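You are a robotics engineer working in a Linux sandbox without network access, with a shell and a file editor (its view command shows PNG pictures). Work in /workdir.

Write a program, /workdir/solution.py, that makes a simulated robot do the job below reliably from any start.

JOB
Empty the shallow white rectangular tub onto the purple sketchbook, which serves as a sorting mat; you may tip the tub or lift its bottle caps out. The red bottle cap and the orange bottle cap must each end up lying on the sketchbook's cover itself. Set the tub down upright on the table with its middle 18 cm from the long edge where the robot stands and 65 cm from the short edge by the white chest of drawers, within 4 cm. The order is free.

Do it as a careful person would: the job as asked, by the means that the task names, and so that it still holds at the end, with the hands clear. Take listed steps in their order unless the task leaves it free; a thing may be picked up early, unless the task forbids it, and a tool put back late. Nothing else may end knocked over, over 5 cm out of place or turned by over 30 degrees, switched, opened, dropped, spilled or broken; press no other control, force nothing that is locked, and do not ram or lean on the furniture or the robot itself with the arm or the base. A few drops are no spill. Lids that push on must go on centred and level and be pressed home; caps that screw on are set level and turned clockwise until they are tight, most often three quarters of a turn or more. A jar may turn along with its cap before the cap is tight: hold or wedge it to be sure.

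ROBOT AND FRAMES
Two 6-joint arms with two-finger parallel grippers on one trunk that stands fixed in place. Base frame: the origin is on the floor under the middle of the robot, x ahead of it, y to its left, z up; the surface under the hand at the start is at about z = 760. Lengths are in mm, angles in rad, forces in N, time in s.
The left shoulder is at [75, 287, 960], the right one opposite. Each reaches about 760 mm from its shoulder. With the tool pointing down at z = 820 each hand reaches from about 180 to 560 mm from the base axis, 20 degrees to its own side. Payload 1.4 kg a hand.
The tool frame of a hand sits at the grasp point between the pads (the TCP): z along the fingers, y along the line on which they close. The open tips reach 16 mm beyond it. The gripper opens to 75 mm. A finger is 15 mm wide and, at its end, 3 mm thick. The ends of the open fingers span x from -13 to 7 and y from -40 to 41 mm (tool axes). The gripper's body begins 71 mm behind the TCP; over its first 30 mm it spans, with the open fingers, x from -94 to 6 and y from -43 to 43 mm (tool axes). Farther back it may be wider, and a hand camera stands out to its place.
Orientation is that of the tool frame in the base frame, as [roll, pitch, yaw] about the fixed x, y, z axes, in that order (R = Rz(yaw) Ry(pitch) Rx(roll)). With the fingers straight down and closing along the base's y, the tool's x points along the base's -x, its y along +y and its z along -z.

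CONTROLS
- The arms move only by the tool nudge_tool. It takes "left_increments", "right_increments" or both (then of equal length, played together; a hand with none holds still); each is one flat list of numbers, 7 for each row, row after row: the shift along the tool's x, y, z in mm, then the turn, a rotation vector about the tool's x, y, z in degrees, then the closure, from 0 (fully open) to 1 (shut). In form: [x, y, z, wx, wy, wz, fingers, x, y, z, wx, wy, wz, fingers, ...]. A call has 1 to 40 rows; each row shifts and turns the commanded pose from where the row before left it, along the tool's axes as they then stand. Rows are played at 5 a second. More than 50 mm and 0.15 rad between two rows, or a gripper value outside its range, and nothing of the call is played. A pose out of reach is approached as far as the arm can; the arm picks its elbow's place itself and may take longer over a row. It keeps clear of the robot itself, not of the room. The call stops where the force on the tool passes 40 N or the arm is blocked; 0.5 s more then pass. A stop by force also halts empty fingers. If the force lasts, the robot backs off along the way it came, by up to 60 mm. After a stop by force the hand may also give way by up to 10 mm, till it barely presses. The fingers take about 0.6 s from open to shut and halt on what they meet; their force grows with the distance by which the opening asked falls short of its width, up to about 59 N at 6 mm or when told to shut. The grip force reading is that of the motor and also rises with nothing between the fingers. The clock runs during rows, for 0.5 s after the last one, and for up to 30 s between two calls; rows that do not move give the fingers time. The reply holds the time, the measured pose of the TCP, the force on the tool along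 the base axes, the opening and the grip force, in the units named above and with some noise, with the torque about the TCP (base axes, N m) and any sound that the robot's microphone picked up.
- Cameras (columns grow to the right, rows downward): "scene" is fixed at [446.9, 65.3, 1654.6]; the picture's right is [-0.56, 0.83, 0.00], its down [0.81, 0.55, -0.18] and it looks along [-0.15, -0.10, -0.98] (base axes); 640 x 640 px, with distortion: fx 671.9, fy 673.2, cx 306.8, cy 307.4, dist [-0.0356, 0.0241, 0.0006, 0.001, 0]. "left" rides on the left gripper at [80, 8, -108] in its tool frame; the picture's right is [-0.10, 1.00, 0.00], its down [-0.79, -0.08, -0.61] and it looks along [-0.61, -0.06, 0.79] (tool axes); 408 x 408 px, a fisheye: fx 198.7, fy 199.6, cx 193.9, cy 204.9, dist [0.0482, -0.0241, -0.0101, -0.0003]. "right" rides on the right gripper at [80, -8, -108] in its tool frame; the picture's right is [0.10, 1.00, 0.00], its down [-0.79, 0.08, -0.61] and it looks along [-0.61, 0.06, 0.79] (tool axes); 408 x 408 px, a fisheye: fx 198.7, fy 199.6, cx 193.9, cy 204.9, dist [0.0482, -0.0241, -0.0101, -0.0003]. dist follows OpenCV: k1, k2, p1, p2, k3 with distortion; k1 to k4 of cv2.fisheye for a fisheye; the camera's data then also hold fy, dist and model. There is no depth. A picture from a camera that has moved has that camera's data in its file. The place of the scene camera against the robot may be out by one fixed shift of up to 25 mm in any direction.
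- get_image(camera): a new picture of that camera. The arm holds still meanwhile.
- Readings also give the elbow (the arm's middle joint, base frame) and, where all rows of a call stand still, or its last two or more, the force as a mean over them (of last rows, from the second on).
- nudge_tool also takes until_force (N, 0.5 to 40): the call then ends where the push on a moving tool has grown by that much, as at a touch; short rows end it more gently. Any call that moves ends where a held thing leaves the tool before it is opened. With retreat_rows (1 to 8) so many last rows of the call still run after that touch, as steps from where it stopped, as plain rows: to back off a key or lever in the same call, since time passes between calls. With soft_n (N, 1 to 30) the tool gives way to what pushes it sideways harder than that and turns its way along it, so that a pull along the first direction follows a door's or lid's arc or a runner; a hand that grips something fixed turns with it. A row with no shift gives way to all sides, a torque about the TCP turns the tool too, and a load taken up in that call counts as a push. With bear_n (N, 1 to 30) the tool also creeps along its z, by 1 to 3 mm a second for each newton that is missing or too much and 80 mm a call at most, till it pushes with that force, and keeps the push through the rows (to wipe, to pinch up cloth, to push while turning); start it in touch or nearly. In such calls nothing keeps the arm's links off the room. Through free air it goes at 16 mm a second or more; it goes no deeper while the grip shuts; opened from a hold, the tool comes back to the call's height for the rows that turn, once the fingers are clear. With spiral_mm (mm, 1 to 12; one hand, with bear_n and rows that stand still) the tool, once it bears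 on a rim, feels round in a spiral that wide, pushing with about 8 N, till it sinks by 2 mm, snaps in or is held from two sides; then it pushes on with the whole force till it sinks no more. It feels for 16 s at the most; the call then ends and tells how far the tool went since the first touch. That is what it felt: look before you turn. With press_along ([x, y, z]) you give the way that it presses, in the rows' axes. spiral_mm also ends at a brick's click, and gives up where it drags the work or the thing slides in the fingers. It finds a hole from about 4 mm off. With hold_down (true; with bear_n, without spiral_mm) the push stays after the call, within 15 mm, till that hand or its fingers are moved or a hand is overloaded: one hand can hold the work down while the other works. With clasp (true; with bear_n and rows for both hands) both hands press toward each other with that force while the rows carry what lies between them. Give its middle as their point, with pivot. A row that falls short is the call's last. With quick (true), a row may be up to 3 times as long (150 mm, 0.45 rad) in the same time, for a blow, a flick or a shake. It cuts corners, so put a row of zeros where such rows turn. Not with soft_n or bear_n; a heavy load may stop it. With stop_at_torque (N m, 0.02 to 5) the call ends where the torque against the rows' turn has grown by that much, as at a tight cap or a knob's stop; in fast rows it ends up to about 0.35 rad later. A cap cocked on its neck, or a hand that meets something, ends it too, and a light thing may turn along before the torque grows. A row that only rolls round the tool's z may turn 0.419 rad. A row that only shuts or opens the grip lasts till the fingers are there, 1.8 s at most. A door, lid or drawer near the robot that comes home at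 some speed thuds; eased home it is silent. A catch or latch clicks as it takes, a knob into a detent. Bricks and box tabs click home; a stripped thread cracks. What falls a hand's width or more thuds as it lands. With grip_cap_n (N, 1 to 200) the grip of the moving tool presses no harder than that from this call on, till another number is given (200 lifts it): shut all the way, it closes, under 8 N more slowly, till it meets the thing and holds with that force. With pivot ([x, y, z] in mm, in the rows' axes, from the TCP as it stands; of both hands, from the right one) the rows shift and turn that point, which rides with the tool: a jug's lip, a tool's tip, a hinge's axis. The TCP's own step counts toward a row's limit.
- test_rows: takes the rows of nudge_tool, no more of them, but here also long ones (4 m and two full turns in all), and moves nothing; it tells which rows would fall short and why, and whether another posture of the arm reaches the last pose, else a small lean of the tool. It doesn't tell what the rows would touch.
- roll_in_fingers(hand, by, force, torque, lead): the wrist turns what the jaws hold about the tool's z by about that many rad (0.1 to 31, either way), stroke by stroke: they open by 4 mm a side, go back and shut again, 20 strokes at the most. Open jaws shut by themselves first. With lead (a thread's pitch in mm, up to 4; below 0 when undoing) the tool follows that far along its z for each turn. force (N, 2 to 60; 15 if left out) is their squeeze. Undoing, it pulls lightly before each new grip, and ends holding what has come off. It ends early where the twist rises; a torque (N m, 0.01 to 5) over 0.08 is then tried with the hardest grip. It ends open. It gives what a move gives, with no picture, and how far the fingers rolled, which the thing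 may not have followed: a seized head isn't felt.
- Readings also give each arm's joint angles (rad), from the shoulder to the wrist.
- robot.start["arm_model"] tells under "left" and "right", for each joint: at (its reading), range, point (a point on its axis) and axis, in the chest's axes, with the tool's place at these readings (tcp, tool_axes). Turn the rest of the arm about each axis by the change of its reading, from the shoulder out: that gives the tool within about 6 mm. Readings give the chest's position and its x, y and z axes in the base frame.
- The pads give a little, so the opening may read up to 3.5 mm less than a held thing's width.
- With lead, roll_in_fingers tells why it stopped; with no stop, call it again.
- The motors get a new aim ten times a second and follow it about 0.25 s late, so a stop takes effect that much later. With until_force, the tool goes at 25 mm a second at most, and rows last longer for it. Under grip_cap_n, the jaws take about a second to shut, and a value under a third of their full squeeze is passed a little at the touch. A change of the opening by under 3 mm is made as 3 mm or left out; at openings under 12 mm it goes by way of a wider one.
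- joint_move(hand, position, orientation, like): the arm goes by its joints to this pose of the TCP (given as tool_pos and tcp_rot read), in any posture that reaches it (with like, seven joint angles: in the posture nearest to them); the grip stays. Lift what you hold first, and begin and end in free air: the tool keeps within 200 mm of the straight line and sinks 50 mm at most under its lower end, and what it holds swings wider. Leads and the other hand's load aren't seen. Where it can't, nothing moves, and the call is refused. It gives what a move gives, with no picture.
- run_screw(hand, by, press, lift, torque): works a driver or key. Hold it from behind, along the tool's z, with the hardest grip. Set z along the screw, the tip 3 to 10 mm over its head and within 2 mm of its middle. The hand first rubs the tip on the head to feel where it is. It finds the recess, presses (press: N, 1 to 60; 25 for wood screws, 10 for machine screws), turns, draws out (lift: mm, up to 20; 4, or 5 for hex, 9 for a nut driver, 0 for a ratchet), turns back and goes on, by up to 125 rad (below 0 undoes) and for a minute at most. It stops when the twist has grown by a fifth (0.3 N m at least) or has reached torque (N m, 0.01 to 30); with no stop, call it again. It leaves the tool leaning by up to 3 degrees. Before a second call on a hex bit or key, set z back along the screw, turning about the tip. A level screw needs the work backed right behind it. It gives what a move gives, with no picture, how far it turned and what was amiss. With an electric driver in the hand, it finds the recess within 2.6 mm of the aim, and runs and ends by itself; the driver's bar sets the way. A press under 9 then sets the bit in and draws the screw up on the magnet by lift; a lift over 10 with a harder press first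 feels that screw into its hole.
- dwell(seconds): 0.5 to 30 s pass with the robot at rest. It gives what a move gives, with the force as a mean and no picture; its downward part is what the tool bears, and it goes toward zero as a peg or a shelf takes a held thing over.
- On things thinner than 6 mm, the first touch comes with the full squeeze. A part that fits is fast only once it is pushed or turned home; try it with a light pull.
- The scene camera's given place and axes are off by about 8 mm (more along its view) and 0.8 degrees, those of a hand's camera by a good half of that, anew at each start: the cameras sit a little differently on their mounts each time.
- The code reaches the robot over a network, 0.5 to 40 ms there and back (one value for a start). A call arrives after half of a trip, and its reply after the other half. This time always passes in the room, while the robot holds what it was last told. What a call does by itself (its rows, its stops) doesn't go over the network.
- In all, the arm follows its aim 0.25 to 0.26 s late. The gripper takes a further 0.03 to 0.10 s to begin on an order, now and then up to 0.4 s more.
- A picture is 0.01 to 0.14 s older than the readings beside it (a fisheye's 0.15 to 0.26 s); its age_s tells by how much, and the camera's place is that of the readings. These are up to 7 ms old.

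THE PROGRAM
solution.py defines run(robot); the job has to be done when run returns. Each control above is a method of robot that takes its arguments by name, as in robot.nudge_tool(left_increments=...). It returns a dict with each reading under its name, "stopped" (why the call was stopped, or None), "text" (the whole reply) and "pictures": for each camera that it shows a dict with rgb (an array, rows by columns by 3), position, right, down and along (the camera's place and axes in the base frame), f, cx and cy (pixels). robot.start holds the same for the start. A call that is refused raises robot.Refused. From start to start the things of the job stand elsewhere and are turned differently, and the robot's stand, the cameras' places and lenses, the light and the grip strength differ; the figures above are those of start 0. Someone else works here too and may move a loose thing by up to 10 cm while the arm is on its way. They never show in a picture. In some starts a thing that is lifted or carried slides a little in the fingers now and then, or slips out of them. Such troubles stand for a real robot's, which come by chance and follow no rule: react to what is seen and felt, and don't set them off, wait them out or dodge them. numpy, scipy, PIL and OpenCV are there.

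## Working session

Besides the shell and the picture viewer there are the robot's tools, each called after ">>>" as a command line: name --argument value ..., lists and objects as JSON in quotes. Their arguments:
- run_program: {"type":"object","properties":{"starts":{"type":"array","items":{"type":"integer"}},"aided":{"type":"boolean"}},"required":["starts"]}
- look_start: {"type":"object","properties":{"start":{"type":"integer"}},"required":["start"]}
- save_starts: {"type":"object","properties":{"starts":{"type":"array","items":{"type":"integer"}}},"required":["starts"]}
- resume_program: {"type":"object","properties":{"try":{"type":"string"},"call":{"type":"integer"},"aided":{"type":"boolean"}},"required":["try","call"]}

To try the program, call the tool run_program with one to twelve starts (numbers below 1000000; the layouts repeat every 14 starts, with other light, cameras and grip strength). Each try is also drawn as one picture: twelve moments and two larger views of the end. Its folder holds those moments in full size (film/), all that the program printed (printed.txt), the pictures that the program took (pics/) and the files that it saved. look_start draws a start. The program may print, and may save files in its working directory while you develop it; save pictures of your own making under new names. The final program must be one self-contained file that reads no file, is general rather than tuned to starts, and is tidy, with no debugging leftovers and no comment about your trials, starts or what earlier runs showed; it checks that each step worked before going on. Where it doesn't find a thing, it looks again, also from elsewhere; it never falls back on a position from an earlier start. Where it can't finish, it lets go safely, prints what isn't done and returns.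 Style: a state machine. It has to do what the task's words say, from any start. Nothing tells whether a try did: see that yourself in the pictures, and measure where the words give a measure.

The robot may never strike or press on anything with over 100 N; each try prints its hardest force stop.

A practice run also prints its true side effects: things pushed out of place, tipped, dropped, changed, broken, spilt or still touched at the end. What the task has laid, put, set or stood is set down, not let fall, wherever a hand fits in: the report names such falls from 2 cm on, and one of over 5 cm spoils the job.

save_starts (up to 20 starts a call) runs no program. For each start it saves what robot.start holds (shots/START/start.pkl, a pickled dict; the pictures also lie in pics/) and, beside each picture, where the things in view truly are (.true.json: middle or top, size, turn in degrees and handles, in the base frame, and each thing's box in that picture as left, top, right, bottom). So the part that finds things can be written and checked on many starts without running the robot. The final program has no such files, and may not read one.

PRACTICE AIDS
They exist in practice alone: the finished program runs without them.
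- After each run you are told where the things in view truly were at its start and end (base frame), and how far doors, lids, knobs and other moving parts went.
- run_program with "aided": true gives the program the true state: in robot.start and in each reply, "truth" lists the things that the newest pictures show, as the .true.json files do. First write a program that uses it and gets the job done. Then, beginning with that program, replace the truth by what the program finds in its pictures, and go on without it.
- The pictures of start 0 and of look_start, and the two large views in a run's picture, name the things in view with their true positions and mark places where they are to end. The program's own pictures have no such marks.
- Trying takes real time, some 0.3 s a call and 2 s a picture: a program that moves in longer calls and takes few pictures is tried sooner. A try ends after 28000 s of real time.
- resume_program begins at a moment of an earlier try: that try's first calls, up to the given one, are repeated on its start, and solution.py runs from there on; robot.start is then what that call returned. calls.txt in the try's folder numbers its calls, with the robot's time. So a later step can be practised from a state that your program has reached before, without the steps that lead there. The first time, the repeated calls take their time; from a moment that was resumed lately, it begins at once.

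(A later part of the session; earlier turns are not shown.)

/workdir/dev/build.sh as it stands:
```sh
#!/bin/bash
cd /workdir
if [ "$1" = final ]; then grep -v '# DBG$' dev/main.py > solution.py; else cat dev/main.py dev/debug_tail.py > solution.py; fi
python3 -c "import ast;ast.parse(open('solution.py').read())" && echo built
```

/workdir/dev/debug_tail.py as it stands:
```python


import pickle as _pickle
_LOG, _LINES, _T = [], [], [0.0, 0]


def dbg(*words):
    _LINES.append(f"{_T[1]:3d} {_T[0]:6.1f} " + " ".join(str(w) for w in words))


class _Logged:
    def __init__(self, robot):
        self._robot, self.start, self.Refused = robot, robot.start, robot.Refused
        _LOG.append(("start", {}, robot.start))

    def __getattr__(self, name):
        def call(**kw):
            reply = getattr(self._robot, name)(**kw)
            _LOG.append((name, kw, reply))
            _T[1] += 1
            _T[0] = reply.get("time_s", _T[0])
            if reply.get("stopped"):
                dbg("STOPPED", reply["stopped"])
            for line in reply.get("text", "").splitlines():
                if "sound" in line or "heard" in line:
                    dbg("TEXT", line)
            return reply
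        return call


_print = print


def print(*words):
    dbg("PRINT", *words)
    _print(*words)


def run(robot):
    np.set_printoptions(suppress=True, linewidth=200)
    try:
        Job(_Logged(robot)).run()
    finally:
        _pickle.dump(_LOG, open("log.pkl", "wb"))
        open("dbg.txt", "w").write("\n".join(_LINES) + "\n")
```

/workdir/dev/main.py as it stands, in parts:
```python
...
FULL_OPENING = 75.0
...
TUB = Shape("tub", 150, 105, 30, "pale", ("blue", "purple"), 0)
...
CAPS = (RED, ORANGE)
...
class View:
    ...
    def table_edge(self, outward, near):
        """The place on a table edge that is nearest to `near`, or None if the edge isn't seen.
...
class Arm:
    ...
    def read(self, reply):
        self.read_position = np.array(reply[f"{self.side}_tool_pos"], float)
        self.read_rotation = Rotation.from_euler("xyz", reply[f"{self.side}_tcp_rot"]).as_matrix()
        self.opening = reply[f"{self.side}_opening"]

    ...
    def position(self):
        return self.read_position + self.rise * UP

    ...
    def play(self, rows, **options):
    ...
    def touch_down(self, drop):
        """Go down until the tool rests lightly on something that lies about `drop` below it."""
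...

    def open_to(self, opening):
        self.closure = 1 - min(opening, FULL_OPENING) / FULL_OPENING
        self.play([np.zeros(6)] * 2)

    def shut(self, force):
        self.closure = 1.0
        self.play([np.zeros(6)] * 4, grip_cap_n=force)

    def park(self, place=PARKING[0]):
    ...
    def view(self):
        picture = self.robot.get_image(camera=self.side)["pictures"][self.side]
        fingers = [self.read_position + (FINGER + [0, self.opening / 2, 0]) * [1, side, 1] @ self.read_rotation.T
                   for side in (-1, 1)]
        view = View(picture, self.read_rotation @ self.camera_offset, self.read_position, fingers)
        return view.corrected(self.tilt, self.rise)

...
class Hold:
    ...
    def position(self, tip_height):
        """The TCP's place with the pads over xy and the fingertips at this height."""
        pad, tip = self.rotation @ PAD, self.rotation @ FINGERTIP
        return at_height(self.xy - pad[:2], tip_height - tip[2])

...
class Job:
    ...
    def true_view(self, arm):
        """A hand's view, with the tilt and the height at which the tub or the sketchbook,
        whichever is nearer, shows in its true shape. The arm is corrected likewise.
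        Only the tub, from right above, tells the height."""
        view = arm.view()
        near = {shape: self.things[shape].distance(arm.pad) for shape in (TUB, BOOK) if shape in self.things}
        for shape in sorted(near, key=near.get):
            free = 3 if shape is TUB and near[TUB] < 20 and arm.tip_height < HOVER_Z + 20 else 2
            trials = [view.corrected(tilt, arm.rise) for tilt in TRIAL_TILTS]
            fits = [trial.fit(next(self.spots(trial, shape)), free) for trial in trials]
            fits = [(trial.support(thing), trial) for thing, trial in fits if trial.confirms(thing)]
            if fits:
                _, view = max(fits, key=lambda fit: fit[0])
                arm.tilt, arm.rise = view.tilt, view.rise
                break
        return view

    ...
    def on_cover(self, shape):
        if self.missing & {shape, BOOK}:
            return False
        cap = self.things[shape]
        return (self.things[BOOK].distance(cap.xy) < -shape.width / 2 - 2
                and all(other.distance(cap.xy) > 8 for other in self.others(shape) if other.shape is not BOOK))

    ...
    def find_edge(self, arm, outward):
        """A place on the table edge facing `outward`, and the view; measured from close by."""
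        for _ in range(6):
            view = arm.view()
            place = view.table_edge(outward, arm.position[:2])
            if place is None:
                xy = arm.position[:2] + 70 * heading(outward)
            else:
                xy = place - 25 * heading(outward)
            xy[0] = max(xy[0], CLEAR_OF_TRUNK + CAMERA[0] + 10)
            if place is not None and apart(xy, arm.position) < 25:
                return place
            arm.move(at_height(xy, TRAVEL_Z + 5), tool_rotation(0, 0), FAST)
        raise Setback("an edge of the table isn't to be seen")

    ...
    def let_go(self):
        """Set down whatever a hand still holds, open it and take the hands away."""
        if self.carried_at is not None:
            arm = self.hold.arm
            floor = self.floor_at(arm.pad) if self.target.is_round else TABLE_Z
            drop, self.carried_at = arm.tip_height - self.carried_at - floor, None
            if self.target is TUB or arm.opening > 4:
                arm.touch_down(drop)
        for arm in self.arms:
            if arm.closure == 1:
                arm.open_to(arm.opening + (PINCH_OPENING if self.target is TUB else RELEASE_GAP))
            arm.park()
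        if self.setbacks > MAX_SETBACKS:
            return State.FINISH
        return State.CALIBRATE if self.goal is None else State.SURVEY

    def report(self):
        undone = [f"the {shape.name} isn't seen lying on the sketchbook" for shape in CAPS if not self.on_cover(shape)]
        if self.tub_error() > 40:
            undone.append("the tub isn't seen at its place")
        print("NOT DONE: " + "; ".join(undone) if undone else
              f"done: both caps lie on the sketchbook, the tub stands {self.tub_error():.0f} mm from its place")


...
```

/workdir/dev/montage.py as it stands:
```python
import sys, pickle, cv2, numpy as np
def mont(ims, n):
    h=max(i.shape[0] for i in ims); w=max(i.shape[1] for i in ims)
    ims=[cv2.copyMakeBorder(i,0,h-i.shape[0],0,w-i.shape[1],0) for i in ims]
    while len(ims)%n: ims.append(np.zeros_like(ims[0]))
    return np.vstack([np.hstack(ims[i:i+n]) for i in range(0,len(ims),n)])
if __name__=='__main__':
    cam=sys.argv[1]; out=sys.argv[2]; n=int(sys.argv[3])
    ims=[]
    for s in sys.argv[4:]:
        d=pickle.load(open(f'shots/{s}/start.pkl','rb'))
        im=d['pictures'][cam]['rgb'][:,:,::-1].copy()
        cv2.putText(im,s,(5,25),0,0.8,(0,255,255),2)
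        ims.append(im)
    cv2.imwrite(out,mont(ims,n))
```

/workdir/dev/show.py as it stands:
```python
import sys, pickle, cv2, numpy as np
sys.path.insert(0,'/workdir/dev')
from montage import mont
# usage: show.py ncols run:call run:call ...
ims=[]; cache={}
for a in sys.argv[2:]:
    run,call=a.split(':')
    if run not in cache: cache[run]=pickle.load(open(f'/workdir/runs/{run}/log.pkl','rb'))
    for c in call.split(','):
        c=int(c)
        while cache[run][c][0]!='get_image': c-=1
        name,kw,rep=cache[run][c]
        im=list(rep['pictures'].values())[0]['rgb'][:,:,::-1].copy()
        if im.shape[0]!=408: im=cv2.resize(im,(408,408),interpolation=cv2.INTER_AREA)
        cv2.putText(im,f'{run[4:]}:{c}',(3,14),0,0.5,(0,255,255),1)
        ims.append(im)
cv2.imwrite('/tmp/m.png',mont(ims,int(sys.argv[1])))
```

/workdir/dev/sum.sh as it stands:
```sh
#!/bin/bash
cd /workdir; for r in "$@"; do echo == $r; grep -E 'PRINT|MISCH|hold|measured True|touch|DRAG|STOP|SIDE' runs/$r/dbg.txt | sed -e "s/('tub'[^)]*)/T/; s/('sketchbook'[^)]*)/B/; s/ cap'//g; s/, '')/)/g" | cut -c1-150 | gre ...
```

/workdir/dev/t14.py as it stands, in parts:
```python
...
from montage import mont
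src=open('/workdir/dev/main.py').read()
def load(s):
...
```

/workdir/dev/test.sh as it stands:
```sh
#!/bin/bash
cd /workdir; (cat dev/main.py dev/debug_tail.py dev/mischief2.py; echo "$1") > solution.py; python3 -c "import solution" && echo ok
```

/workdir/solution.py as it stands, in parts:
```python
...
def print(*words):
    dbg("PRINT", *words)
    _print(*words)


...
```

>>> run_program --starts '[5016,5020,32,7104,5005,5010]'

```text
start 5016: the program ran to its end; ended at 139 s after 104 calls; force stops 0; side effects: none; picture: runs/025_start5016/film.png
truly, at the start (base frame, mm): bottle cap middle [370.0, 160.0, 768.0], turned -90.0 degrees; sketchbook middle [573.0, 190.0, 766.0], turned 1.0 degrees; bottle cap middle [380.0, 100.0, 770.0], turned -90.0 degrees; cap tub middle [380.0, 130.0, 775.0], turned -90.0 degrees; craft table top [630.0, -200.0, 760.0], turned -90.0 degrees; bottle cap middle [570.0, 0.0, 766.0], turned -90.0 degrees; postcard-size canvas board middle [565.0, 425.0, 762.0], turned -95.0 degrees; violet paint jar middle [605.0, -217.0, 779.0], turned -98.0 degrees; paint jar lid middle [640.0, 15.0, 765.0], turned -70.0 degrees; grass painting middle [611.0, -201.0, 760.0], its own corners [[537.0, -97.0, 760.0], [540.0, -308.0, 760.0], [688.0, -305.0, 760.0], [687.0, -95.0, 760.0]], 100% lying open; wide flat paintbrush middle [563.0, -321.0, 794.0], turned 66.0 degrees; mixing cup middle [583.0, -287.0, 775.0], turned -90.0 degrees; pen cap middle [675.0, 393.0, 766.0], turned 5.0 degrees
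truly, at the end (base frame, mm): bottle cap middle [553.0, 237.0, 779.0], turned -57.0 degrees; sketchbook middle [573.0, 190.0, 766.0], turned 2.0 degrees; bottle cap middle [551.0, 172.0, 781.0], turned -43.0 degrees; cap tub middle [411.0, -104.0, 775.0], turned -90.0 degrees; craft table top [630.0, -200.0, 760.0], turned -90.0 degrees; wide flat paintbrush middle [563.0, -321.0, 794.0], turned 66.0 degrees; postcard-size canvas board middle [565.0, 425.0, 762.0], turned -95.0 degrees; mixing cup middle [583.0, -287.0, 775.0], turned -90.0 degrees; violet paint jar middle [605.0, -217.0, 779.0], turned -98.0 degrees; grass painting middle [611.0, -201.0, 760.0], its own corners [[537.0, -97.0, 760.0], [540.0, -308.0, 760.0], [688.0, -305.0, 760.0], [687.0, -95.0, 760.0]], 100% lying open; spare mixing cup middle [610.0, -505.0, 775.0], turned -50.0 degrees
truly, parts that move: pen drawer slides from 0 (shut) to 320 (open) mm: 0 at the start, 0 to 0 on the way, 0 at the end; spare paint drawer slides from 0 (shut) to 320 (open) mm: 0 at the start, 0 to 0 on the way, 0 at the end; desk fan speed dial turns from 0 (shut) to 120 (open) degrees: 0 at the start, 0 to 0 on the way, 0 at the end
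the tub's place is at [ 407. -102.]
done: both caps lie on the sketchbook, the tub stands 2 mm from its place

start 5020: the program ran to its end; ended at 145 s after 107 calls; force stops 0; side effects: none; picture: runs/025_start5020/film.png
truly, at the start (base frame, mm): bottle cap middle [420.0, 60.0, 768.0], turned -90.0 degrees; sketchbook middle [616.0, 54.0, 766.0], turned 94.0 degrees; bottle cap middle [430.0, 0.0, 770.0], turned -90.0 degrees; cap tub middle [430.0, 30.0, 775.0], turned -90.0 degrees; craft table top [680.0, -300.0, 760.0], turned -90.0 degrees; bottle cap middle [620.0, -100.0, 766.0], turned -90.0 degrees; violet paint jar middle [655.0, -317.0, 779.0], turned -98.0 degrees; paint jar lid middle [690.0, -85.0, 765.0], turned -70.0 degrees; grass painting middle [661.0, -301.0, 760.0], its own corners [[587.0, -197.0, 760.0], [590.0, -408.0, 760.0], [738.0, -405.0, 760.0], [737.0, -195.0, 760.0]], 100% lying open; wide flat paintbrush middle [613.0, -421.0, 794.0], turned 66.0 degrees; mixing cup middle [633.0, -387.0, 775.0], turned -90.0 degrees; postcard-size canvas board middle [615.0, 325.0, 762.0], turned -95.0 degrees; paint jar lid middle [765.0, -115.0, 794.0], turned -80.0 degrees; white paint jar middle [765.0, -115.0, 779.0], turned -80.0 degrees
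truly, at the end (base frame, mm): bottle cap middle [553.0, 80.0, 779.0], turned -69.0 degrees; sketchbook middle [616.0, 54.0, 766.0], turned 94.0 degrees; bottle cap middle [558.0, 19.0, 781.0], turned -61.0 degrees; cap tub middle [461.0, -194.0, 775.0], turned -90.0 degrees; craft table top [680.0, -300.0, 760.0], turned -90.0 degrees; wide flat paintbrush middle [613.0, -421.0, 794.0], turned 66.0 degrees; postcard-size canvas board middle [615.0, 325.0, 762.0], turned -95.0 degrees; mixing cup middle [633.0, -387.0, 775.0], turned -90.0 degrees; violet paint jar middle [655.0, -317.0, 779.0], turned -98.0 degrees; grass painting middle [661.0, -301.0, 760.0], its own corners [[587.0, -197.0, 760.0], [590.0, -408.0, 760.0], [738.0, -405.0, 760.0], [737.0, -195.0, 760.0]], 100% lying open
truly, parts that move: desk fan speed dial turns from 0 (shut) to 120 (open) degrees: 0 at the start, 0 to 0 on the way, 0 at the end
the tub's place is at [ 457. -197.]
done: both caps lie on the sketchbook, the tub stands 5 mm from its place

start 32: the program ran to its end; ended at 140 s after 107 calls; force stops 0; side effects: none; picture: runs/025_start32/film.png
truly, at the start (base frame, mm): bottle cap middle [370.0, 160.0, 768.0], turned -90.0 degrees; sketchbook middle [573.0, 190.0, 766.0], turned 1.0 degrees; bottle cap middle [380.0, 100.0, 770.0], turned -90.0 degrees; cap tub middle [380.0, 130.0, 775.0], turned -90.0 degrees; craft table top [630.0, -200.0, 760.0], turned -90.0 degrees; bottle cap middle [570.0, 0.0, 766.0], turned -90.0 degrees; postcard-size canvas board middle [565.0, 425.0, 762.0], turned -95.0 degrees; violet paint jar middle [605.0, -217.0, 779.0], turned -98.0 degrees; grass painting middle [611.0, -201.0, 760.0], its own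 corners [[537.0, -97.0, 760.0], [540.0, -308.0, 760.0], [688.0, -305.0, 760.0], [687.0, -95.0, 760.0]], 100% lying open; wide flat paintbrush middle [563.0, -321.0, 794.0], turned 66.0 degrees; mixing cup middle [583.0, -287.0, 775.0], turned -90.0 degrees; paint jar lid middle [640.0, 15.0, 765.0], turned -70.0 degrees
truly, at the end (base frame, mm): bottle cap middle [552.0, 239.0, 779.0], turned -56.0 degrees; sketchbook middle [573.0, 190.0, 766.0], turned 1.0 degrees; bottle cap middle [550.0, 176.0, 781.0], turned -94.0 degrees; cap tub middle [409.0, -101.0, 775.0], turned -91.0 degrees; craft table top [630.0, -200.0, 760.0], turned -90.0 degrees; wide flat paintbrush middle [563.0, -321.0, 794.0], turned 66.0 degrees; postcard-size canvas board middle [565.0, 425.0, 762.0], turned -95.0 degrees; mixing cup middle [583.0, -287.0, 775.0], turned -90.0 degrees; violet paint jar middle [605.0, -217.0, 779.0], turned -98.0 degrees; grass painting middle [611.0, -201.0, 760.0], its own corners [[537.0, -97.0, 760.0], [540.0, -308.0, 760.0], [688.0, -305.0, 760.0], [687.0, -95.0, 760.0]], 100% lying open; spare mixing cup middle [610.0, -505.0, 775.0], turned -50.0 degrees
truly, parts that move: pen drawer slides from 0 (shut) to 320 (open) mm: 0 at the start, 0 to 0 on the way, 0 at the end; desk fan speed dial turns from 0 (shut) to 120 (open) degrees: 0 at the start, 0 to 0 on the way, 0 at the end; desk fan vanes turns from 0 (shut) to 180 (open) degrees: 0 at the start, 0 to 0 on the way, 0 at the end
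the tub's place is at [ 407. -102.]
done: both caps lie on the sketchbook, the tub stands 4 mm from its place

start 7104: the program ran to its end; ended at 138 s after 105 calls; force stops 0; side effects: none; picture: runs/025_start7104/film.png
truly, at the start (base frame, mm): bottle cap middle [370.0, 110.0, 768.0], turned -90.0 degrees; sketchbook middle [570.0, 121.0, 766.0], turned 92.0 degrees; bottle cap middle [380.0, 50.0, 770.0], turned -90.0 degrees; cap tub middle [380.0, 80.0, 775.0], turned -90.0 degrees; craft table top [630.0, -250.0, 760.0], turned -90.0 degrees; bottle cap middle [570.0, -50.0, 766.0], turned -90.0 degrees; violet paint jar middle [605.0, -267.0, 779.0], turned -98.0 degrees; grass painting middle [611.0, -251.0, 760.0], its own corners [[537.0, -147.0, 760.0], [540.0, -358.0, 760.0], [688.0, -355.0, 760.0], [687.0, -145.0, 760.0]], 100% lying open; paint jar lid middle [640.0, -35.0, 765.0], turned -70.0 degrees; wide flat paintbrush middle [563.0, -371.0, 794.0], turned 66.0 degrees; mixing cup middle [583.0, -337.0, 775.0], turned -90.0 degrees; paint jar lid middle [715.0, -65.0, 794.0], turned -80.0 degrees; postcard-size canvas board middle [565.0, 375.0, 762.0], turned -95.0 degrees; white paint jar middle [715.0, -65.0, 779.0], turned -80.0 degrees
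truly, at the end (base frame, mm): bottle cap middle [515.0, 152.0, 779.0], turned -59.0 degrees; sketchbook middle [570.0, 121.0, 766.0], turned 92.0 degrees; bottle cap middle [515.0, 89.0, 781.0], turned -55.0 degrees; cap tub middle [412.0, -133.0, 775.0], turned -89.0 degrees; craft table top [630.0, -250.0, 760.0], turned -90.0 degrees; wide flat paintbrush middle [563.0, -371.0, 794.0], turned 66.0 degrees; postcard-size canvas board middle [565.0, 375.0, 762.0], turned -95.0 degrees; mixing cup middle [583.0, -337.0, 775.0], turned -90.0 degrees; violet paint jar middle [605.0, -267.0, 779.0], turned -98.0 degrees; grass painting middle [611.0, -251.0, 760.0], its own corners [[537.0, -147.0, 760.0], [540.0, -358.0, 760.0], [688.0, -355.0, 760.0], [687.0, -145.0, 760.0]], 100% lying open; spare mixing cup middle [610.0, -555.0, 775.0], turned -50.0 degrees
truly, parts that move: pen drawer slides from 0 (shut) to 320 (open) mm: 0 at the start, 0 to 0 on the way, 0 at the end; desk fan speed dial turns from 0 (shut) to 120 (open) degrees: 0 at the start, 0 to 0 on the way, 0 at the end
the tub's place is at [ 403. -150.]
done: both caps lie on the sketchbook, the tub stands 7 mm from its place

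start 5005: the program ran to its end; ended at 150 s after 107 calls; force stops 0; side effects: none; picture: runs/025_start5005/film.png
truly, at the start (base frame, mm): bottle cap middle [420.0, 160.0, 768.0], turned -90.0 degrees; sketchbook middle [614.0, 174.0, 766.0], turned -176.0 degrees; bottle cap middle [430.0, 100.0, 770.0], turned -90.0 degrees; cap tub middle [430.0, 130.0, 775.0], turned -90.0 degrees; craft table top [680.0, -200.0, 760.0], turned -90.0 degrees; bottle cap middle [620.0, 0.0, 766.0], turned -90.0 degrees; violet paint jar middle [655.0, -217.0, 779.0], turned -98.0 degrees; wide flat paintbrush middle [613.0, -321.0, 794.0], turned 66.0 degrees; grass painting middle [661.0, -201.0, 760.0], its own corners [[587.0, -97.0, 760.0], [590.0, -308.0, 760.0], [738.0, -305.0, 760.0], [737.0, -95.0, 760.0]], 100% lying open; mixing cup middle [633.0, -287.0, 775.0], turned -90.0 degrees; paint jar lid middle [690.0, 15.0, 765.0], turned -70.0 degrees; pen drawer middle [504.0, 180.0, 656.0], slid to 0.0 (shut 0.0, open 320.0)
truly, at the end (base frame, mm): bottle cap middle [580.0, 218.0, 779.0], turned -99.0 degrees; sketchbook middle [614.0, 174.0, 766.0], turned -176.0 degrees; bottle cap middle [590.0, 152.0, 781.0], turned -95.0 degrees; cap tub middle [459.0, -94.0, 775.0], turned -91.0 degrees; craft table top [680.0, -200.0, 760.0], turned -90.0 degrees; wide flat paintbrush middle [613.0, -321.0, 794.0], turned 66.0 degrees; postcard-size canvas board middle [615.0, 425.0, 762.0], turned -95.0 degrees; pen drawer middle [504.0, 180.0, 656.0], slid to 0.0 (shut 0.0, open 320.0); mixing cup middle [633.0, -287.0, 775.0], turned -90.0 degrees; violet paint jar middle [655.0, -217.0, 779.0], turned -98.0 degrees
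truly, parts that move: pen drawer slides from 0 (shut) to 320 (open) mm: 0 at the start, 0 to 0 on the way, 0 at the end; desk fan speed dial turns from 0 (shut) to 120 (open) degrees: 0 at the start, 0 to 0 on the way, 0 at the end; desk fan vanes turns from 0 (shut) to 180 (open) degrees: 0 at the start, 0 to 0 on the way, 0 at the end
the tub's place is at [457. -97.]
done: both caps lie on the sketchbook, the tub stands 2 mm from its place

start 5010: the program ran to its end; ended at 140 s after 104 calls; force stops 0; side effects: none; picture: runs/025_start5010/film.png
truly, at the start (base frame, mm): bottle cap middle [370.0, 60.0, 768.0], turned -90.0 degrees; sketchbook middle [597.0, 101.0, 766.0], turned 1.0 degrees; bottle cap middle [380.0, 0.0, 770.0], turned -90.0 degrees; cap tub middle [380.0, 30.0, 775.0], turned -90.0 degrees; craft table top [630.0, -300.0, 760.0], turned -90.0 degrees; bottle cap middle [570.0, -100.0, 766.0], turned -90.0 degrees; postcard-size canvas board middle [565.0, 325.0, 762.0], turned -95.0 degrees; paint jar lid middle [640.0, -85.0, 765.0], turned -70.0 degrees; violet paint jar middle [605.0, -317.0, 779.0], turned -98.0 degrees; grass painting middle [611.0, -301.0, 760.0], its own corners [[537.0, -197.0, 760.0], [540.0, -408.0, 760.0], [688.0, -405.0, 760.0], [687.0, -195.0, 760.0]], 100% lying open; wide flat paintbrush middle [563.0, -421.0, 794.0], turned 66.0 degrees; pen cap middle [675.0, 293.0, 766.0], turned 5.0 degrees; mixing cup middle [583.0, -387.0, 775.0], turned -90.0 degrees
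truly, at the end (base frame, mm): bottle cap middle [577.0, 152.0, 779.0], turned -95.0 degrees; sketchbook middle [597.0, 101.0, 766.0], turned 1.0 degrees; bottle cap middle [578.0, 93.0, 781.0], turned -63.0 degrees; cap tub middle [406.0, -218.0, 775.0], turned -90.0 degrees; craft table top [630.0, -300.0, 760.0], turned -90.0 degrees; wide flat paintbrush middle [563.0, -421.0, 794.0], turned 66.0 degrees; postcard-size canvas board middle [565.0, 325.0, 762.0], turned -95.0 degrees; mixing cup middle [583.0, -387.0, 775.0], turned -90.0 degrees; violet paint jar middle [605.0, -317.0, 779.0], turned -98.0 degrees; grass painting middle [611.0, -301.0, 760.0], its own corners [[537.0, -197.0, 760.0], [540.0, -408.0, 760.0], [688.0, -405.0, 760.0], [687.0, -195.0, 760.0]], 100% lying open; bottle cap middle [570.0, -100.0, 766.0], turned -90.0 degrees; sketch pen middle [670.0, 346.0, 765.0], turned 5.0 degrees
truly, parts that move: pen drawer slides from 0 (shut) to 320 (open) mm: 0 at the start, 0 to 0 on the way, 0 at the end; desk fan speed dial turns from 0 (shut) to 120 (open) degrees: 0 at the start, 0 to 0 on the way, 0 at the end; desk fan vanes turns from 0 (shut) to 180 (open) degrees: 0 at the start, 0 to 0 on the way, 0 at the end
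the tub's place is at [ 408. -207.]
done: both caps lie on the sketchbook, the tub stands 4 mm from its place
```

```bash
cd /workdir && python3 - <<'EOF'
p='dev/main.py'; s=open(p).read()
def rep(a,b):
    global s
    assert s.count(a)==1,(s.count(a),a)
    s=s.replace(a,b)
rep('''            drop, self.carried_at = arm.tip_height - self.carried_at - floor, None
            if self.target is TUB or arm.opening > 4:
                arm.touch_down(drop)
''','''            foot, self.carried_at = self.carried_at, None
            arm.rest(4)                     # fingers that have lost their cap shut meanwhile
            if self.target is TUB or arm.opening > 4:
                arm.touch_down(arm.tip_height - foot - floor)
''')
rep('''    def open_to(self, opening):
        self.closure = 1 - min(opening, FULL_OPENING) / FULL_OPENING
        self.play([np.zeros(6)] * 2)

    def shut(self, force):
        self.closure = 1.0
        self.play([np.zeros(6)] * 4, grip_cap_n=force)
''','''    def rest(self, rows, **options):
        self.play([np.zeros(6)] * rows, **options)

    def open_to(self, opening):
        self.closure = 1 - min(opening, FULL_OPENING) / FULL_OPENING
        self.rest(2)

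    def shut(self, force):
        self.closure = 1.0
        self.rest(4, grip_cap_n=force)
''')
rep('''            view = arm.view()
            place = view.table_edge(outward, arm.position[:2])
''','''            place = arm.view().table_edge(outward, arm.position[:2])
''')
rep('''"""A place on the table edge facing `outward`, and the view; measured from close by."""''','''"""A place on the table edge that faces `outward`, measured from close by."""''')
open(p,'w').write(s)
EOF
dev/build.sh final; awk 'length>118{print FILENAME": "FNR": "length}' solution.py; python3 -m pyflakes solution.py 2>&1 | head; grep -n -i -E 'dbg|debug|trial|start [0-9]|pickle|open\(' solution.py; wc -l solution.py; python3 - <<'EOF'
import re,ast
s=open('/workdir/solution.py').read()
t=ast.parse(s)
names=set()
for n in ast.walk(t):
    if isinstance(n,(ast.FunctionDef,ast.ClassDef)): names.add(n.name)
    if isinstance(n,ast.Name) and isinstance(n.ctx,ast.Store): names.add(n.id)
    if isinstance(n,ast.Attribute) and isinstance(n.ctx,ast.Store): names.add(n.attr)
print([n for n in sorted(names) if len(re.findall(r'\b'+n+r'\b',s))<2])
EOF
```

```text
built
solution.py: 1162: 119
python3.13: No module named pyflakes
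66:TRIAL_TILTS = ((0, 0, 0), (0.12, 0, 0), (-0.12, 0, 0), (0, 0.12, 0), (0, -0.12, 0))
751:            trials = [view.corrected(tilt, arm.rise) for tilt in TRIAL_TILTS]
752:            fits = [trial.fit(next(self.spots(trial, shape)), free) for trial in trials]
753:            fits = [(trial.support(thing), trial) for thing, trial in fits if trial.confirms(thing)]
1170 solution.py
['approach_cap', 'approach_tub', 'carry_cap', 'carry_tub', 'drag_cap', 'grip_cap', 'grip_tub', 'lay_cap', 'let_go', 'measure_table', 'set_tub']
```

```bash
cd /workdir && sed -i 's/TRIAL_TILTS/TILT_GUESSES/g; s/\btrials\b/guesses/g; s/\btrial\b/guess/g' dev/main.py && python3 - <<'EOF'
p='/workdir/dev/main.py'; s=open(p).read()
a='''        undone = [f"the {shape.name} isn't seen lying on the sketchbook" for shape in CAPS if not self.on_cover(shape)]
'''
b='''        undone = [f"the {cap.name} isn't seen lying on the sketchbook" for cap in CAPS if not self.on_cover(cap)]
'''
assert a in s
open(p,'w').write(s.replace(a,b))
EOF
grep -n 'guess' dev/main.py | head; dev/test.sh 'SEED=7; DROPS=("corner","way","wall"); LIES=((TUB,RED,ORANGE),(BOOK,))'
```

```text
755:            guesses = [view.corrected(tilt, arm.rise) for tilt in TILT_GUESSES]
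756:            fits = [guess.fit(next(self.spots(guess, shape)), free) for guess in guesses]
757:            fits = [(guess.support(thing), guess) for thing, guess in fits if guess.confirms(thing)]
ok
```

>>> run_program --starts '[0,7,9,10]' --aided true

```text
start 0: the program ran to its end; ended at 292 s after 199 calls; force stops 0; side effects: none; picture: runs/026_start0/film.png
truly, at the start (base frame, mm): bottle cap middle [370.0, 60.0, 768.0], turned -90.0 degrees; sketchbook middle [581.0, 72.0, 766.0], turned 171.0 degrees; bottle cap middle [380.0, 0.0, 770.0], turned -90.0 degrees; cap tub middle [380.0, 30.0, 775.0], turned -90.0 degrees; craft table top [630.0, -300.0, 760.0], turned -90.0 degrees; bottle cap middle [570.0, -100.0, 766.0], turned -90.0 degrees; violet paint jar middle [605.0, -317.0, 779.0], turned -98.0 degrees; grass painting middle [611.0, -301.0, 760.0], its own corners [[537.0, -197.0, 760.0], [540.0, -408.0, 760.0], [688.0, -405.0, 760.0], [687.0, -195.0, 760.0]], 100% lying open; paint jar lid middle [640.0, -85.0, 765.0], turned -70.0 degrees; wide flat paintbrush middle [563.0, -421.0, 794.0], turned 66.0 degrees; mixing cup middle [583.0, -387.0, 775.0], turned -90.0 degrees; paint jar lid middle [715.0, -115.0, 794.0], turned -80.0 degrees; white paint jar middle [715.0, -115.0, 779.0], turned -80.0 degrees
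truly, at the end (base frame, mm): bottle cap middle [548.0, 14.0, 779.0], turned -79.0 degrees; sketchbook middle [581.0, 72.0, 766.0], turned 171.0 degrees; bottle cap middle [554.0, 128.0, 781.0], turned -87.0 degrees; cap tub middle [419.0, -199.0, 775.0], turned -90.0 degrees; craft table top [630.0, -300.0, 760.0], turned -90.0 degrees; wide flat paintbrush middle [563.0, -421.0, 794.0], turned 66.0 degrees; postcard-size canvas board middle [565.0, 325.0, 762.0], turned -95.0 degrees; mixing cup middle [583.0, -387.0, 775.0], turned -90.0 degrees; violet paint jar middle [605.0, -317.0, 779.0], turned -98.0 degrees; grass painting middle [611.0, -301.0, 760.0], its own corners [[537.0, -197.0, 760.0], [540.0, -408.0, 760.0], [688.0, -405.0, 760.0], [687.0, -195.0, 760.0]], 100% lying open; bottle cap middle [570.0, -100.0, 766.0], turned -90.0 degrees; sketch pen middle [670.0, 346.0, 765.0], turned 5.0 degrees
truly, parts that move: pen drawer slides from 0 (shut) to 320 (open) mm: 0 at the start, 0 to 0 on the way, 0 at the end; desk fan speed dial turns from 0 (shut) to 120 (open) degrees: 0 at the start, 0 to 0 on the way, 0 at the end; desk fan vanes turns from 0 (shut) to 180 (open) degrees: 0 at the start, 0 to 0 on the way, 0 at the end
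the tub's place is at [ 406. -201.]
CARRY_CAP: the red cap isn't in the fingers
CARRY_CAP: the orange cap isn't in the fingers
CARRY_CAP: the red cap isn't in the fingers
done: both caps lie on the sketchbook, the tub stands 15 mm from its place

start 7: the program ran to its end; ended at 348 s after 230 calls; force stops 0; side effects: none; picture: runs/026_start7/film.png
truly, at the start (base frame, mm): bottle cap middle [420.0, 160.0, 768.0], turned -90.0 degrees; sketchbook middle [614.0, 174.0, 766.0], turned -176.0 degrees; bottle cap middle [430.0, 100.0, 770.0], turned -90.0 degrees; cap tub middle [430.0, 130.0, 775.0], turned -90.0 degrees; craft table top [680.0, -200.0, 760.0], turned -90.0 degrees; pen drawer middle [504.0, 180.0, 656.0], slid to 0.0 (shut 0.0, open 320.0); postcard-size canvas board middle [615.0, 425.0, 762.0], turned -95.0 degrees; bottle cap middle [620.0, 0.0, 766.0], turned -90.0 degrees; pen cap middle [725.0, 393.0, 766.0], turned 5.0 degrees; sketch pen middle [720.0, 446.0, 765.0], turned 5.0 degrees
truly, at the end (base frame, mm): bottle cap middle [585.0, 213.0, 779.0], turned 150.0 degrees; sketchbook middle [616.0, 174.0, 766.0], turned -176.0 degrees; bottle cap middle [586.0, 138.0, 781.0], turned -131.0 degrees; cap tub middle [461.0, -97.0, 775.0], turned -90.0 degrees; craft table top [680.0, -200.0, 760.0], turned -90.0 degrees; wide flat paintbrush middle [613.0, -321.0, 794.0], turned 66.0 degrees; postcard-size canvas board middle [615.0, 425.0, 762.0], turned -95.0 degrees; pen drawer middle [504.0, 180.0, 656.0], slid to 0.0 (shut 0.0, open 320.0); mixing cup middle [633.0, -287.0, 775.0], turned -90.0 degrees; spare paint drawer middle [504.0, -580.0, 656.0], slid to 0.0 (shut 0.0, open 320.0); violet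 paint jar middle [655.0, -217.0, 779.0], turned -98.0 degrees
truly, parts that move: pen drawer slides from 0 (shut) to 320 (open) mm: 0 at the start, 0 to 0 on the way, 0 at the end; spare paint drawer slides from 0 (shut) to 320 (open) mm: 0 at the start, 0 to 0 on the way, 0 at the end; desk fan speed dial turns from 0 (shut) to 120 (open) degrees: 0 at the start, 0 to 0 on the way, 0 at the end; desk fan vanes turns from 0 (shut) to 180 (open) degrees: 0 at the start, 0 to 0 on the way, 0 at the end
the tub's place is at [457. -97.]
CARRY_CAP: the red cap isn't in the fingers
CARRY_CAP: the orange cap isn't in the fingers
CARRY_CAP: the red cap isn't in the fingers
GRIP_CAP: the fingers don't get down beside the orange cap
done: both caps lie on the sketchbook, the tub stands 8 mm from its place

start 9: the program ran to its end; ended at 551 s after 317 calls; force stops 0; side effects: none; picture: runs/026_start9/film.png
truly, at the start (base frame, mm): bottle cap middle [420.0, 110.0, 768.0], turned -90.0 degrees; sketchbook middle [603.0, 95.0, 766.0], turned -89.0 degrees; bottle cap middle [430.0, 50.0, 770.0], turned -90.0 degrees; cap tub middle [430.0, 80.0, 775.0], turned -90.0 degrees; craft table top [680.0, -250.0, 760.0], turned -90.0 degrees; postcard-size canvas board middle [615.0, 375.0, 762.0], turned -95.0 degrees; bottle cap middle [620.0, -50.0, 766.0], turned -90.0 degrees
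truly, at the end (base frame, mm): bottle cap middle [546.0, 62.0, 779.0], turned -25.0 degrees; sketchbook middle [602.0, 96.0, 766.0], turned -89.0 degrees; bottle cap middle [531.0, 137.0, 781.0], turned -10.0 degrees; cap tub middle [459.0, -154.0, 775.0], turned -89.0 degrees; craft table top [680.0, -250.0, 760.0], turned -90.0 degrees; wide flat paintbrush middle [613.0, -371.0, 794.0], turned 66.0 degrees; postcard-size canvas board middle [615.0, 375.0, 762.0], turned -95.0 degrees; mixing cup middle [633.0, -337.0, 775.0], turned -90.0 degrees; pen drawer middle [504.0, 130.0, 656.0], slid to 0.0 (shut 0.0, open 320.0); violet paint jar middle [655.0, -267.0, 779.0], turned -98.0 degrees
truly, parts that move: spare paint drawer slides from 0 (shut) to 320 (open) mm: 0 at the start, 0 to 0 on the way, 0 at the end; pen drawer slides from 0 (shut) to 320 (open) mm: 0 at the start, 0 to 0 on the way, 0 at the end; desk fan speed dial turns from 0 (shut) to 120 (open) degrees: 0 at the start, 0 to 0 on the way, 0 at the end
the tub's place is at [ 459. -157.]
CARRY_CAP: the red cap isn't in the fingers
CARRY_CAP: the orange cap isn't in the fingers
APPROACH_CAP: the red cap isn't under the hand
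APPROACH_CAP: the red cap isn't under the hand
CARRY_CAP: the left hand fell short of [ 501. -185.  824.]
LET_GO: the left hand fell short of [260 340 950]
GRIP_CAP: the orange cap isn't between the fingers
APPROACH_CAP: the red cap isn't under the hand
GRIP_CAP: the fingers don't get down beside the orange cap
APPROACH_CAP: the red cap isn't under the hand
GRIP_CAP: the fingers don't get down beside the orange cap
APPROACH_CAP: the red cap isn't under the hand
GRIP_CAP: the fingers don't get down beside the orange cap
APPROACH_CAP: the red cap isn't under the hand
GRIP_CAP: the fingers don't get down beside the orange cap
APPROACH_CAP: the red cap isn't under the hand
APPROACH_CAP: the red cap isn't under the hand
done: both caps lie on the sketchbook, the tub stands 10 mm from its place

start 10: the program ran to its end; ended at 449 s after 310 calls; force stops 0; side effects: none; picture: runs/026_start10/film.png
truly, at the start (base frame, mm): bottle cap middle [320.0, 110.0, 768.0], turned -90.0 degrees; sketchbook middle [526.0, 121.0, 766.0], turned 3.0 degrees; bottle cap middle [330.0, 50.0, 770.0], turned -90.0 degrees; cap tub middle [330.0, 80.0, 775.0], turned -90.0 degrees; craft table top [580.0, -250.0, 760.0], turned -90.0 degrees; bottle cap middle [520.0, -50.0, 766.0], turned -90.0 degrees; postcard-size canvas board middle [515.0, 375.0, 762.0], turned -95.0 degrees; paint jar lid middle [590.0, -35.0, 765.0], turned -70.0 degrees; pen cap middle [625.0, 343.0, 766.0], turned 5.0 degrees; sketch pen middle [620.0, 396.0, 765.0], turned 5.0 degrees; violet paint jar middle [555.0, -267.0, 779.0], turned -98.0 degrees; grass painting middle [561.0, -251.0, 760.0], its own corners [[487.0, -147.0, 760.0], [490.0, -358.0, 760.0], [638.0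, -355.0, 760.0], [637.0, -145.0, 760.0]], 100% lying open; paint jar lid middle [665.0, -65.0, 794.0], turned -80.0 degrees; white paint jar middle [665.0, -65.0, 779.0], turned -80.0 degrees; mixing cup middle [533.0, -337.0, 775.0], turned -90.0 degrees; wide flat paintbrush middle [513.0, -371.0, 794.0], turned 66.0 degrees
truly, at the end (base frame, mm): bottle cap middle [507.0, 62.0, 779.0], turned -74.0 degrees; sketchbook middle [526.0, 121.0, 766.0], turned 3.0 degrees; bottle cap middle [495.0, 177.0, 781.0], turned -90.0 degrees; cap tub middle [360.0, -150.0, 775.0], turned -87.0 degrees; craft table top [580.0, -250.0, 760.0], turned -90.0 degrees; wide flat paintbrush middle [513.0, -371.0, 794.0], turned 66.0 degrees; postcard-size canvas board middle [515.0, 375.0, 762.0], turned -95.0 degrees; mixing cup middle [533.0, -337.0, 775.0], turned -90.0 degrees; violet paint jar middle [555.0, -267.0, 779.0], turned -98.0 degrees; grass painting middle [561.0, -251.0, 760.0], its own corners [[487.0, -147.0, 760.0], [490.0, -358.0, 760.0], [638.0, -355.0, 760.0], [637.0, -145.0, 760.0]], 100% lying open; sketch pen middle [620.0, 396.0, 765.0], turned 5.0 degrees; pen cap middle [625.0, 343.0, 766.0], turned 5.0 degrees; spare mixing cup middle [560.0, -555.0, 775.0], turned -50.0 degrees; bottle cap middle [520.0, -50.0, 766.0], turned -90.0 degrees
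truly, parts that move: desk fan speed dial turns from 0 (shut) to 120 (open) degrees: 0 at the start, 0 to 0 on the way, 0 at the end
the tub's place is at [ 355. -148.]
CARRY_CAP: the red cap isn't in the fingers
CARRY_CAP: the orange cap isn't in the fingers
CARRY_CAP: the red cap isn't in the fingers
APPROACH_CAP: the hand doesn't get over the red cap
done: both caps lie on the sketchbook, the tub stands 4 mm from its place
```

```bash
cd /workdir && dev/sum.sh 026_start9 | sed -n 8,75p | cut -c1-140; grep -B6 -A6 'LET_GO: the left' runs/026_start9/dbg.txt | cut -c1-160
```

```text
 37   46.0 touch -3.3 offset [-1.7  0.5  0.5]
 41   52.9 MISCHIEF drop corner [396. 142.]
 45   59.7 PRINT CARRY_CAP: the red cap isn't in the fingers
 51   66.7 MISCHIEF lie ['sketchbook'] [57. 64.]
 51   66.7    hold left [429.  68.] -60 22 49
 54   75.5    measured True [T, ('orange, [430.2, 59.7], 0, 762.0)] [-5.2 -3.   0. ] 1.5
 64   85.4 touch -1.6 offset [ 1.   2.3 -0.4]
 68   93.5 MISCHIEF drop way [509. 119.]
 70   98.4 PRINT CARRY_CAP: the orange cap isn't in the fingers
 75  105.0    hold left [407. 137.] 0 22 42
 78  112.5    measured True [T] [-1.9 -4.3  0. ] 4.1
 78  112.5 PRINT APPROACH_CAP: the red cap isn't under the hand
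 80  115.7    hold left [407. 141.] 0 22 42
 82  121.9    measured True [T] [-1.7 -3.9  0. ] 4.1
 82  121.9 PRINT APPROACH_CAP: the red cap isn't under the hand
 84  124.9    hold right [389.  97.] 89 15 34.0
 87  131.8    measured True [T, ('red, [401.3, 143.4], 0, 762.0)] [-1.6  3.   0. ] -5.0
109  160.2    measured True [T] [1.  3.1 0. ] -1.9
111  164.7    hold left [507. 123.] -20 15 55
114  172.6    measured True [B, ('orange, [508.7, 115.3], 0, 773.0)] [-1.7 -3.8  0. ] 4.1
124  182.2 touch 1.0 offset [ 3.1  1.5 -0.9]
128  190.0 PRINT CARRY_CAP: the left hand fell short of [ 501. -185.  824.]
136  203.8 PRINT LET_GO: the left hand fell short of [260 340 950]
138  204.8    hold right [500.  18.] 50 29 55
141  213.2    measured True [B, ('orange, [509.6, 32.4], 0, 760.0)] [-0.6  2.7  0. ] -1.9
141  213.2    hold right [510.  32.] 60 35 55
143  216.9    measured True [B, ('orange, [507.3, 32.3], 0, 760.0)] [-0.6  3.   0. ] -1.9
147  221.9 PRINT GRIP_CAP: the orange cap isn't between the fingers
151  228.7    hold right [ 433. -110.] 0 29 42
154  236.5    measured True [T] [-0.2  3.2  0. ] -4.9
154  236.5 PRINT APPROACH_CAP: the red cap isn't under the hand
156  240.0    hold left [500.  18.] 40 35 55
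159  248.1    measured True [B, ('orange, [509.4, 23.7], 0, 760.0)] [-0.3  0.1  0. ] 3.1
160  253.9    hold right [509.  24.] 60 29 55
163  259.4    measured True [B, ('orange, [505.3, 29.2], 0, 760.0)] [0.1 2.1 0. ] -4.9
172  269.9 PRINT GRIP_CAP: the fingers don't get down beside the orange cap
176  276.7    hold left [ 433. -110.] -10 22 42
179  285.6    measured True [T] [-2.7 -2.9  0. ] 2.2
179  285.6 PRINT APPROACH_CAP: the red cap isn't under the hand
181  290.1    hold left [504.  18.] 40 35 55
184  298.6    measured True [B, ('orange, [509.3, 23.9], 0, 760.0)] [0.1 0.7 0. ] 2.2
185  304.4    hold right [509.  24.] 60 29 55
187  307.9    measured True [B, ('orange, [503.9, 29.4], 0, 760.0)] [0.3 1.7 0. ] -4.9
195  317.4 PRINT GRIP_CAP: the fingers don't get down beside the orange cap
199  324.3    hold left [ 437. -110.] -10 22 42
202  333.5    measured True [T] [-2.9 -3.2  0. ] 1.6
202  333.5 PRINT APPROACH_CAP: the red cap isn't under the hand
204  338.0    hold left [505.  18.] 40 35 55
207  347.0    measured True [B, ('orange, [508.8, 23.0], 0, 760.0)] [0.1 1.5 0. ] 1.6
210  355.2    hold right [509.  23.] 60 29 55
212  358.8    measured True [B, ('orange, [504.0, 29.1], 0, 760.0)] [0.3 1.8 0. ] -4.9
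220  368.1 PRINT GRIP_CAP: the fingers don't get down beside the orange cap
224  374.9    hold left [ 437. -110.] 0 22 42
227  384.1    measured True [T] [-2.8 -3.   0. ] 2.3
227  384.1 PRINT APPROACH_CAP: the red cap isn't under the hand
229  388.8    hold left [505.  18.] 40 35 55
232  397.4    measured True [B, ('orange, [511.3, 24.0], 0, 760.0)] [-0.3  0.5  0. ] 2.3
236  406.4    hold right [511.  24.] 60 29 55
238  409.9    measured True [B, ('orange, [503.6, 29.1], 0, 760.0)] [0.2 1.8 0. ] -4.9
246  419.0 PRINT GRIP_CAP: the fingers don't get down beside the orange cap
250  426.0    hold right [ 438. -110.] 0 29 42
253  433.8    measured True [T] [-0.4  3.   0. ] -5.1
253  433.8 PRINT APPROACH_CAP: the red cap isn't under the hand
255  437.4    hold left [500.  18.] -110 15 55
257  445.6    measured True [B, ('orange, [492.5, 44.7], 0, 760.0)] [ 3.2 -3.1  0. ] 2.3
257  445.6    hold left [492.  45.] 50 15 55
259  454.4    measured True [B, ('orange, [509.1, 18.9], 0, 760.0)] [ 0.2 -3.8  0. ] 2.3
259  454.4    hold left [509.  19.] -100 29 55
131  195.1        l aim [499.5  18.8 766.1] read-aim [ 4.5 -2.6 23.1] tip 775.0 open 30.2 F [-7.2, 5.5, 5.6]
132  196.2        l aim [499.5  18.8 784.2] read-aim [ 5.2 -2.9  6.5] tip 776.5 open 30.2 F [-6.3, 4.6, 0.7]
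133  197.4        l aim [499.5  18.8 784.2] read-aim [ 5.2 -3.   6.5] tip 776.5 open 46.2 F [-5.0, 4.1, 0.6]
134  198.5        l aim [504.7  15.8 829.2] read-aim [ -3.5   1.7 -23.1] tip 792.0 open 46.2 F [0.4, -1.0, -1.8]
135  200.5        l aim [504.7  15.8 852.2] read-aim [  2.8  -2.1 -14.5] tip 823.5 open 46.2 F [-1.6, 1.3, 1.4]
136  203.8        l aim [260.  340.  946.9] read-aim [ -1.8   1.8 -31.8] tip 902.0 open 46.2 F [2.8, 0.0, 0.6]
136  203.8 PRINT LET_GO: the left hand fell short of [260 340 950]
136  203.8 -- LET_GO
137  204.8        l aim [260.  340.  946.9] read-aim [-3.1 -1.  -0.4] tip 933.7 open 46.2 F [-3.3, 0.0, -2.3]
137  204.8 -- SURVEY
138  204.8    measured False [('tub', [460.4, -151.3], 89, 760.0, ''), ('sketchbook', [601.0, 103.4], 1, 760.0, ''), ('red cap', [433.0, -110.1], 0, 762.0, ''),
138  204.8 -- APPROACH_CAP
138  204.8    hold right [500.  18.] 50 29 55
```

```bash
cd /workdir && python3 dev/show.py 4 026_start9:78,87,138,141,147,154,179,257; sed -n '/^12[4-9] /p;/^13[0-1] /p' runs/026_start9/dbg.txt | cut -c1-150;  dev/sum.sh 026_start9 | tail -22 | cut -c1-140
```

```text
124  182.2 touch 1.0 offset [ 3.1  1.5 -0.9]
125  185.2        l aim [503.8 118.  782. ] read-aim [ 1.9 -0.8  5.3] tip 773.1 open 30.2 F [-3.9, 2.1, 0.8]
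125  185.2 -- CARRY_CAP
126  186.7        l aim [505.7 117.2 821.2] read-aim [-2.5  1.1 -9.5] tip 797.6 open 30.2 F [0.9, -0.4, -2.5]
127  188.1        l aim [505.7 117.2 830.6] read-aim [-2.3  0.8 -8.1] tip 808.4 open 30.2 F [4.5, -1.2, -2.2]
128  190.0        l aim [ 500.8 -184.9  821.2] read-aim [ -1.3 203.7   4.7] tip 811.8 open 30.2 F [0.0, 0.0, 0.0]
128  190.0 PRINT CARRY_CAP: the left hand fell short of [ 501. -185.  824.]
128  190.0 -- LET_GO
129  191.4        l aim [499.5  18.8 825.9] read-aim [ 2.  -1.2  0.1] tip 811.9 open 30.1 F [1.9, -0.3, -0.3]
130  194.1        l aim [499.5  18.8 770.1] read-aim [ 4.1 -2.2 19.4] tip 775.3 open 30.2 F [-8.7, 5.0, 4.2]
131  195.1        l aim [499.5  18.8 766.1] read-aim [ 4.5 -2.6 23.1] tip 775.0 open 30.2 F [-7.2, 5.5, 5.6]
246  419.0 PRINT GRIP_CAP: the fingers don't get down beside the orange cap
250  426.0    hold right [ 438. -110.] 0 29 42
253  433.8    measured True [T] [-0.4  3.   0. ] -5.1
253  433.8 PRINT APPROACH_CAP: the red cap isn't under the hand
255  437.4    hold left [500.  18.] -110 15 55
257  445.6    measured True [B, ('orange, [492.5, 44.7], 0, 760.0)] [ 3.2 -3.1  0. ] 2.3
257  445.6    hold left [492.  45.] 50 15 55
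259  454.4    measured True [B, ('orange, [509.1, 18.9], 0, 760.0)] [ 0.2 -3.8  0. ] 2.3
259  454.4    hold left [509.  19.] -100 29 55
261  463.4    measured True [B, ('orange, [503.7, 25.6], 0, 760.0)] [ 2.7 -2.4  0. ] 2.3
273  477.7 touch 0.4 blind
279  489.9    measured True [B] [-4.2 -1.8  0. ] 1.9
284  496.2 laid orange cap [544. 138. 777.] touch -3.0 margin 34.0
289  503.6    hold right [ 433. -110.] 0 22 42
291  509.5    measured True [T] [-0.5  2.5  0. ] -4.5
291  509.5 PRINT APPROACH_CAP: the red cap isn't under the hand
293  513.0    hold right [ 434. -110.] -40 0 42
295  519.2    measured True [T, ('red, [435.4, -109.7], 0, 762.0)] [0.5 2.6 0. ] -0.9
305  529.2 touch -0.4 offset [ 1.3 -0.7 -0. ]
310  539.5    measured True [B] [-2.5  3.8  0. ] -0.5
313  544.2 laid red cap [539.  72. 791.] touch 11.4 margin 41.0
317  550.6 PRINT done: both caps lie on the sketchbook, the tub stands 10 mm from its place
```

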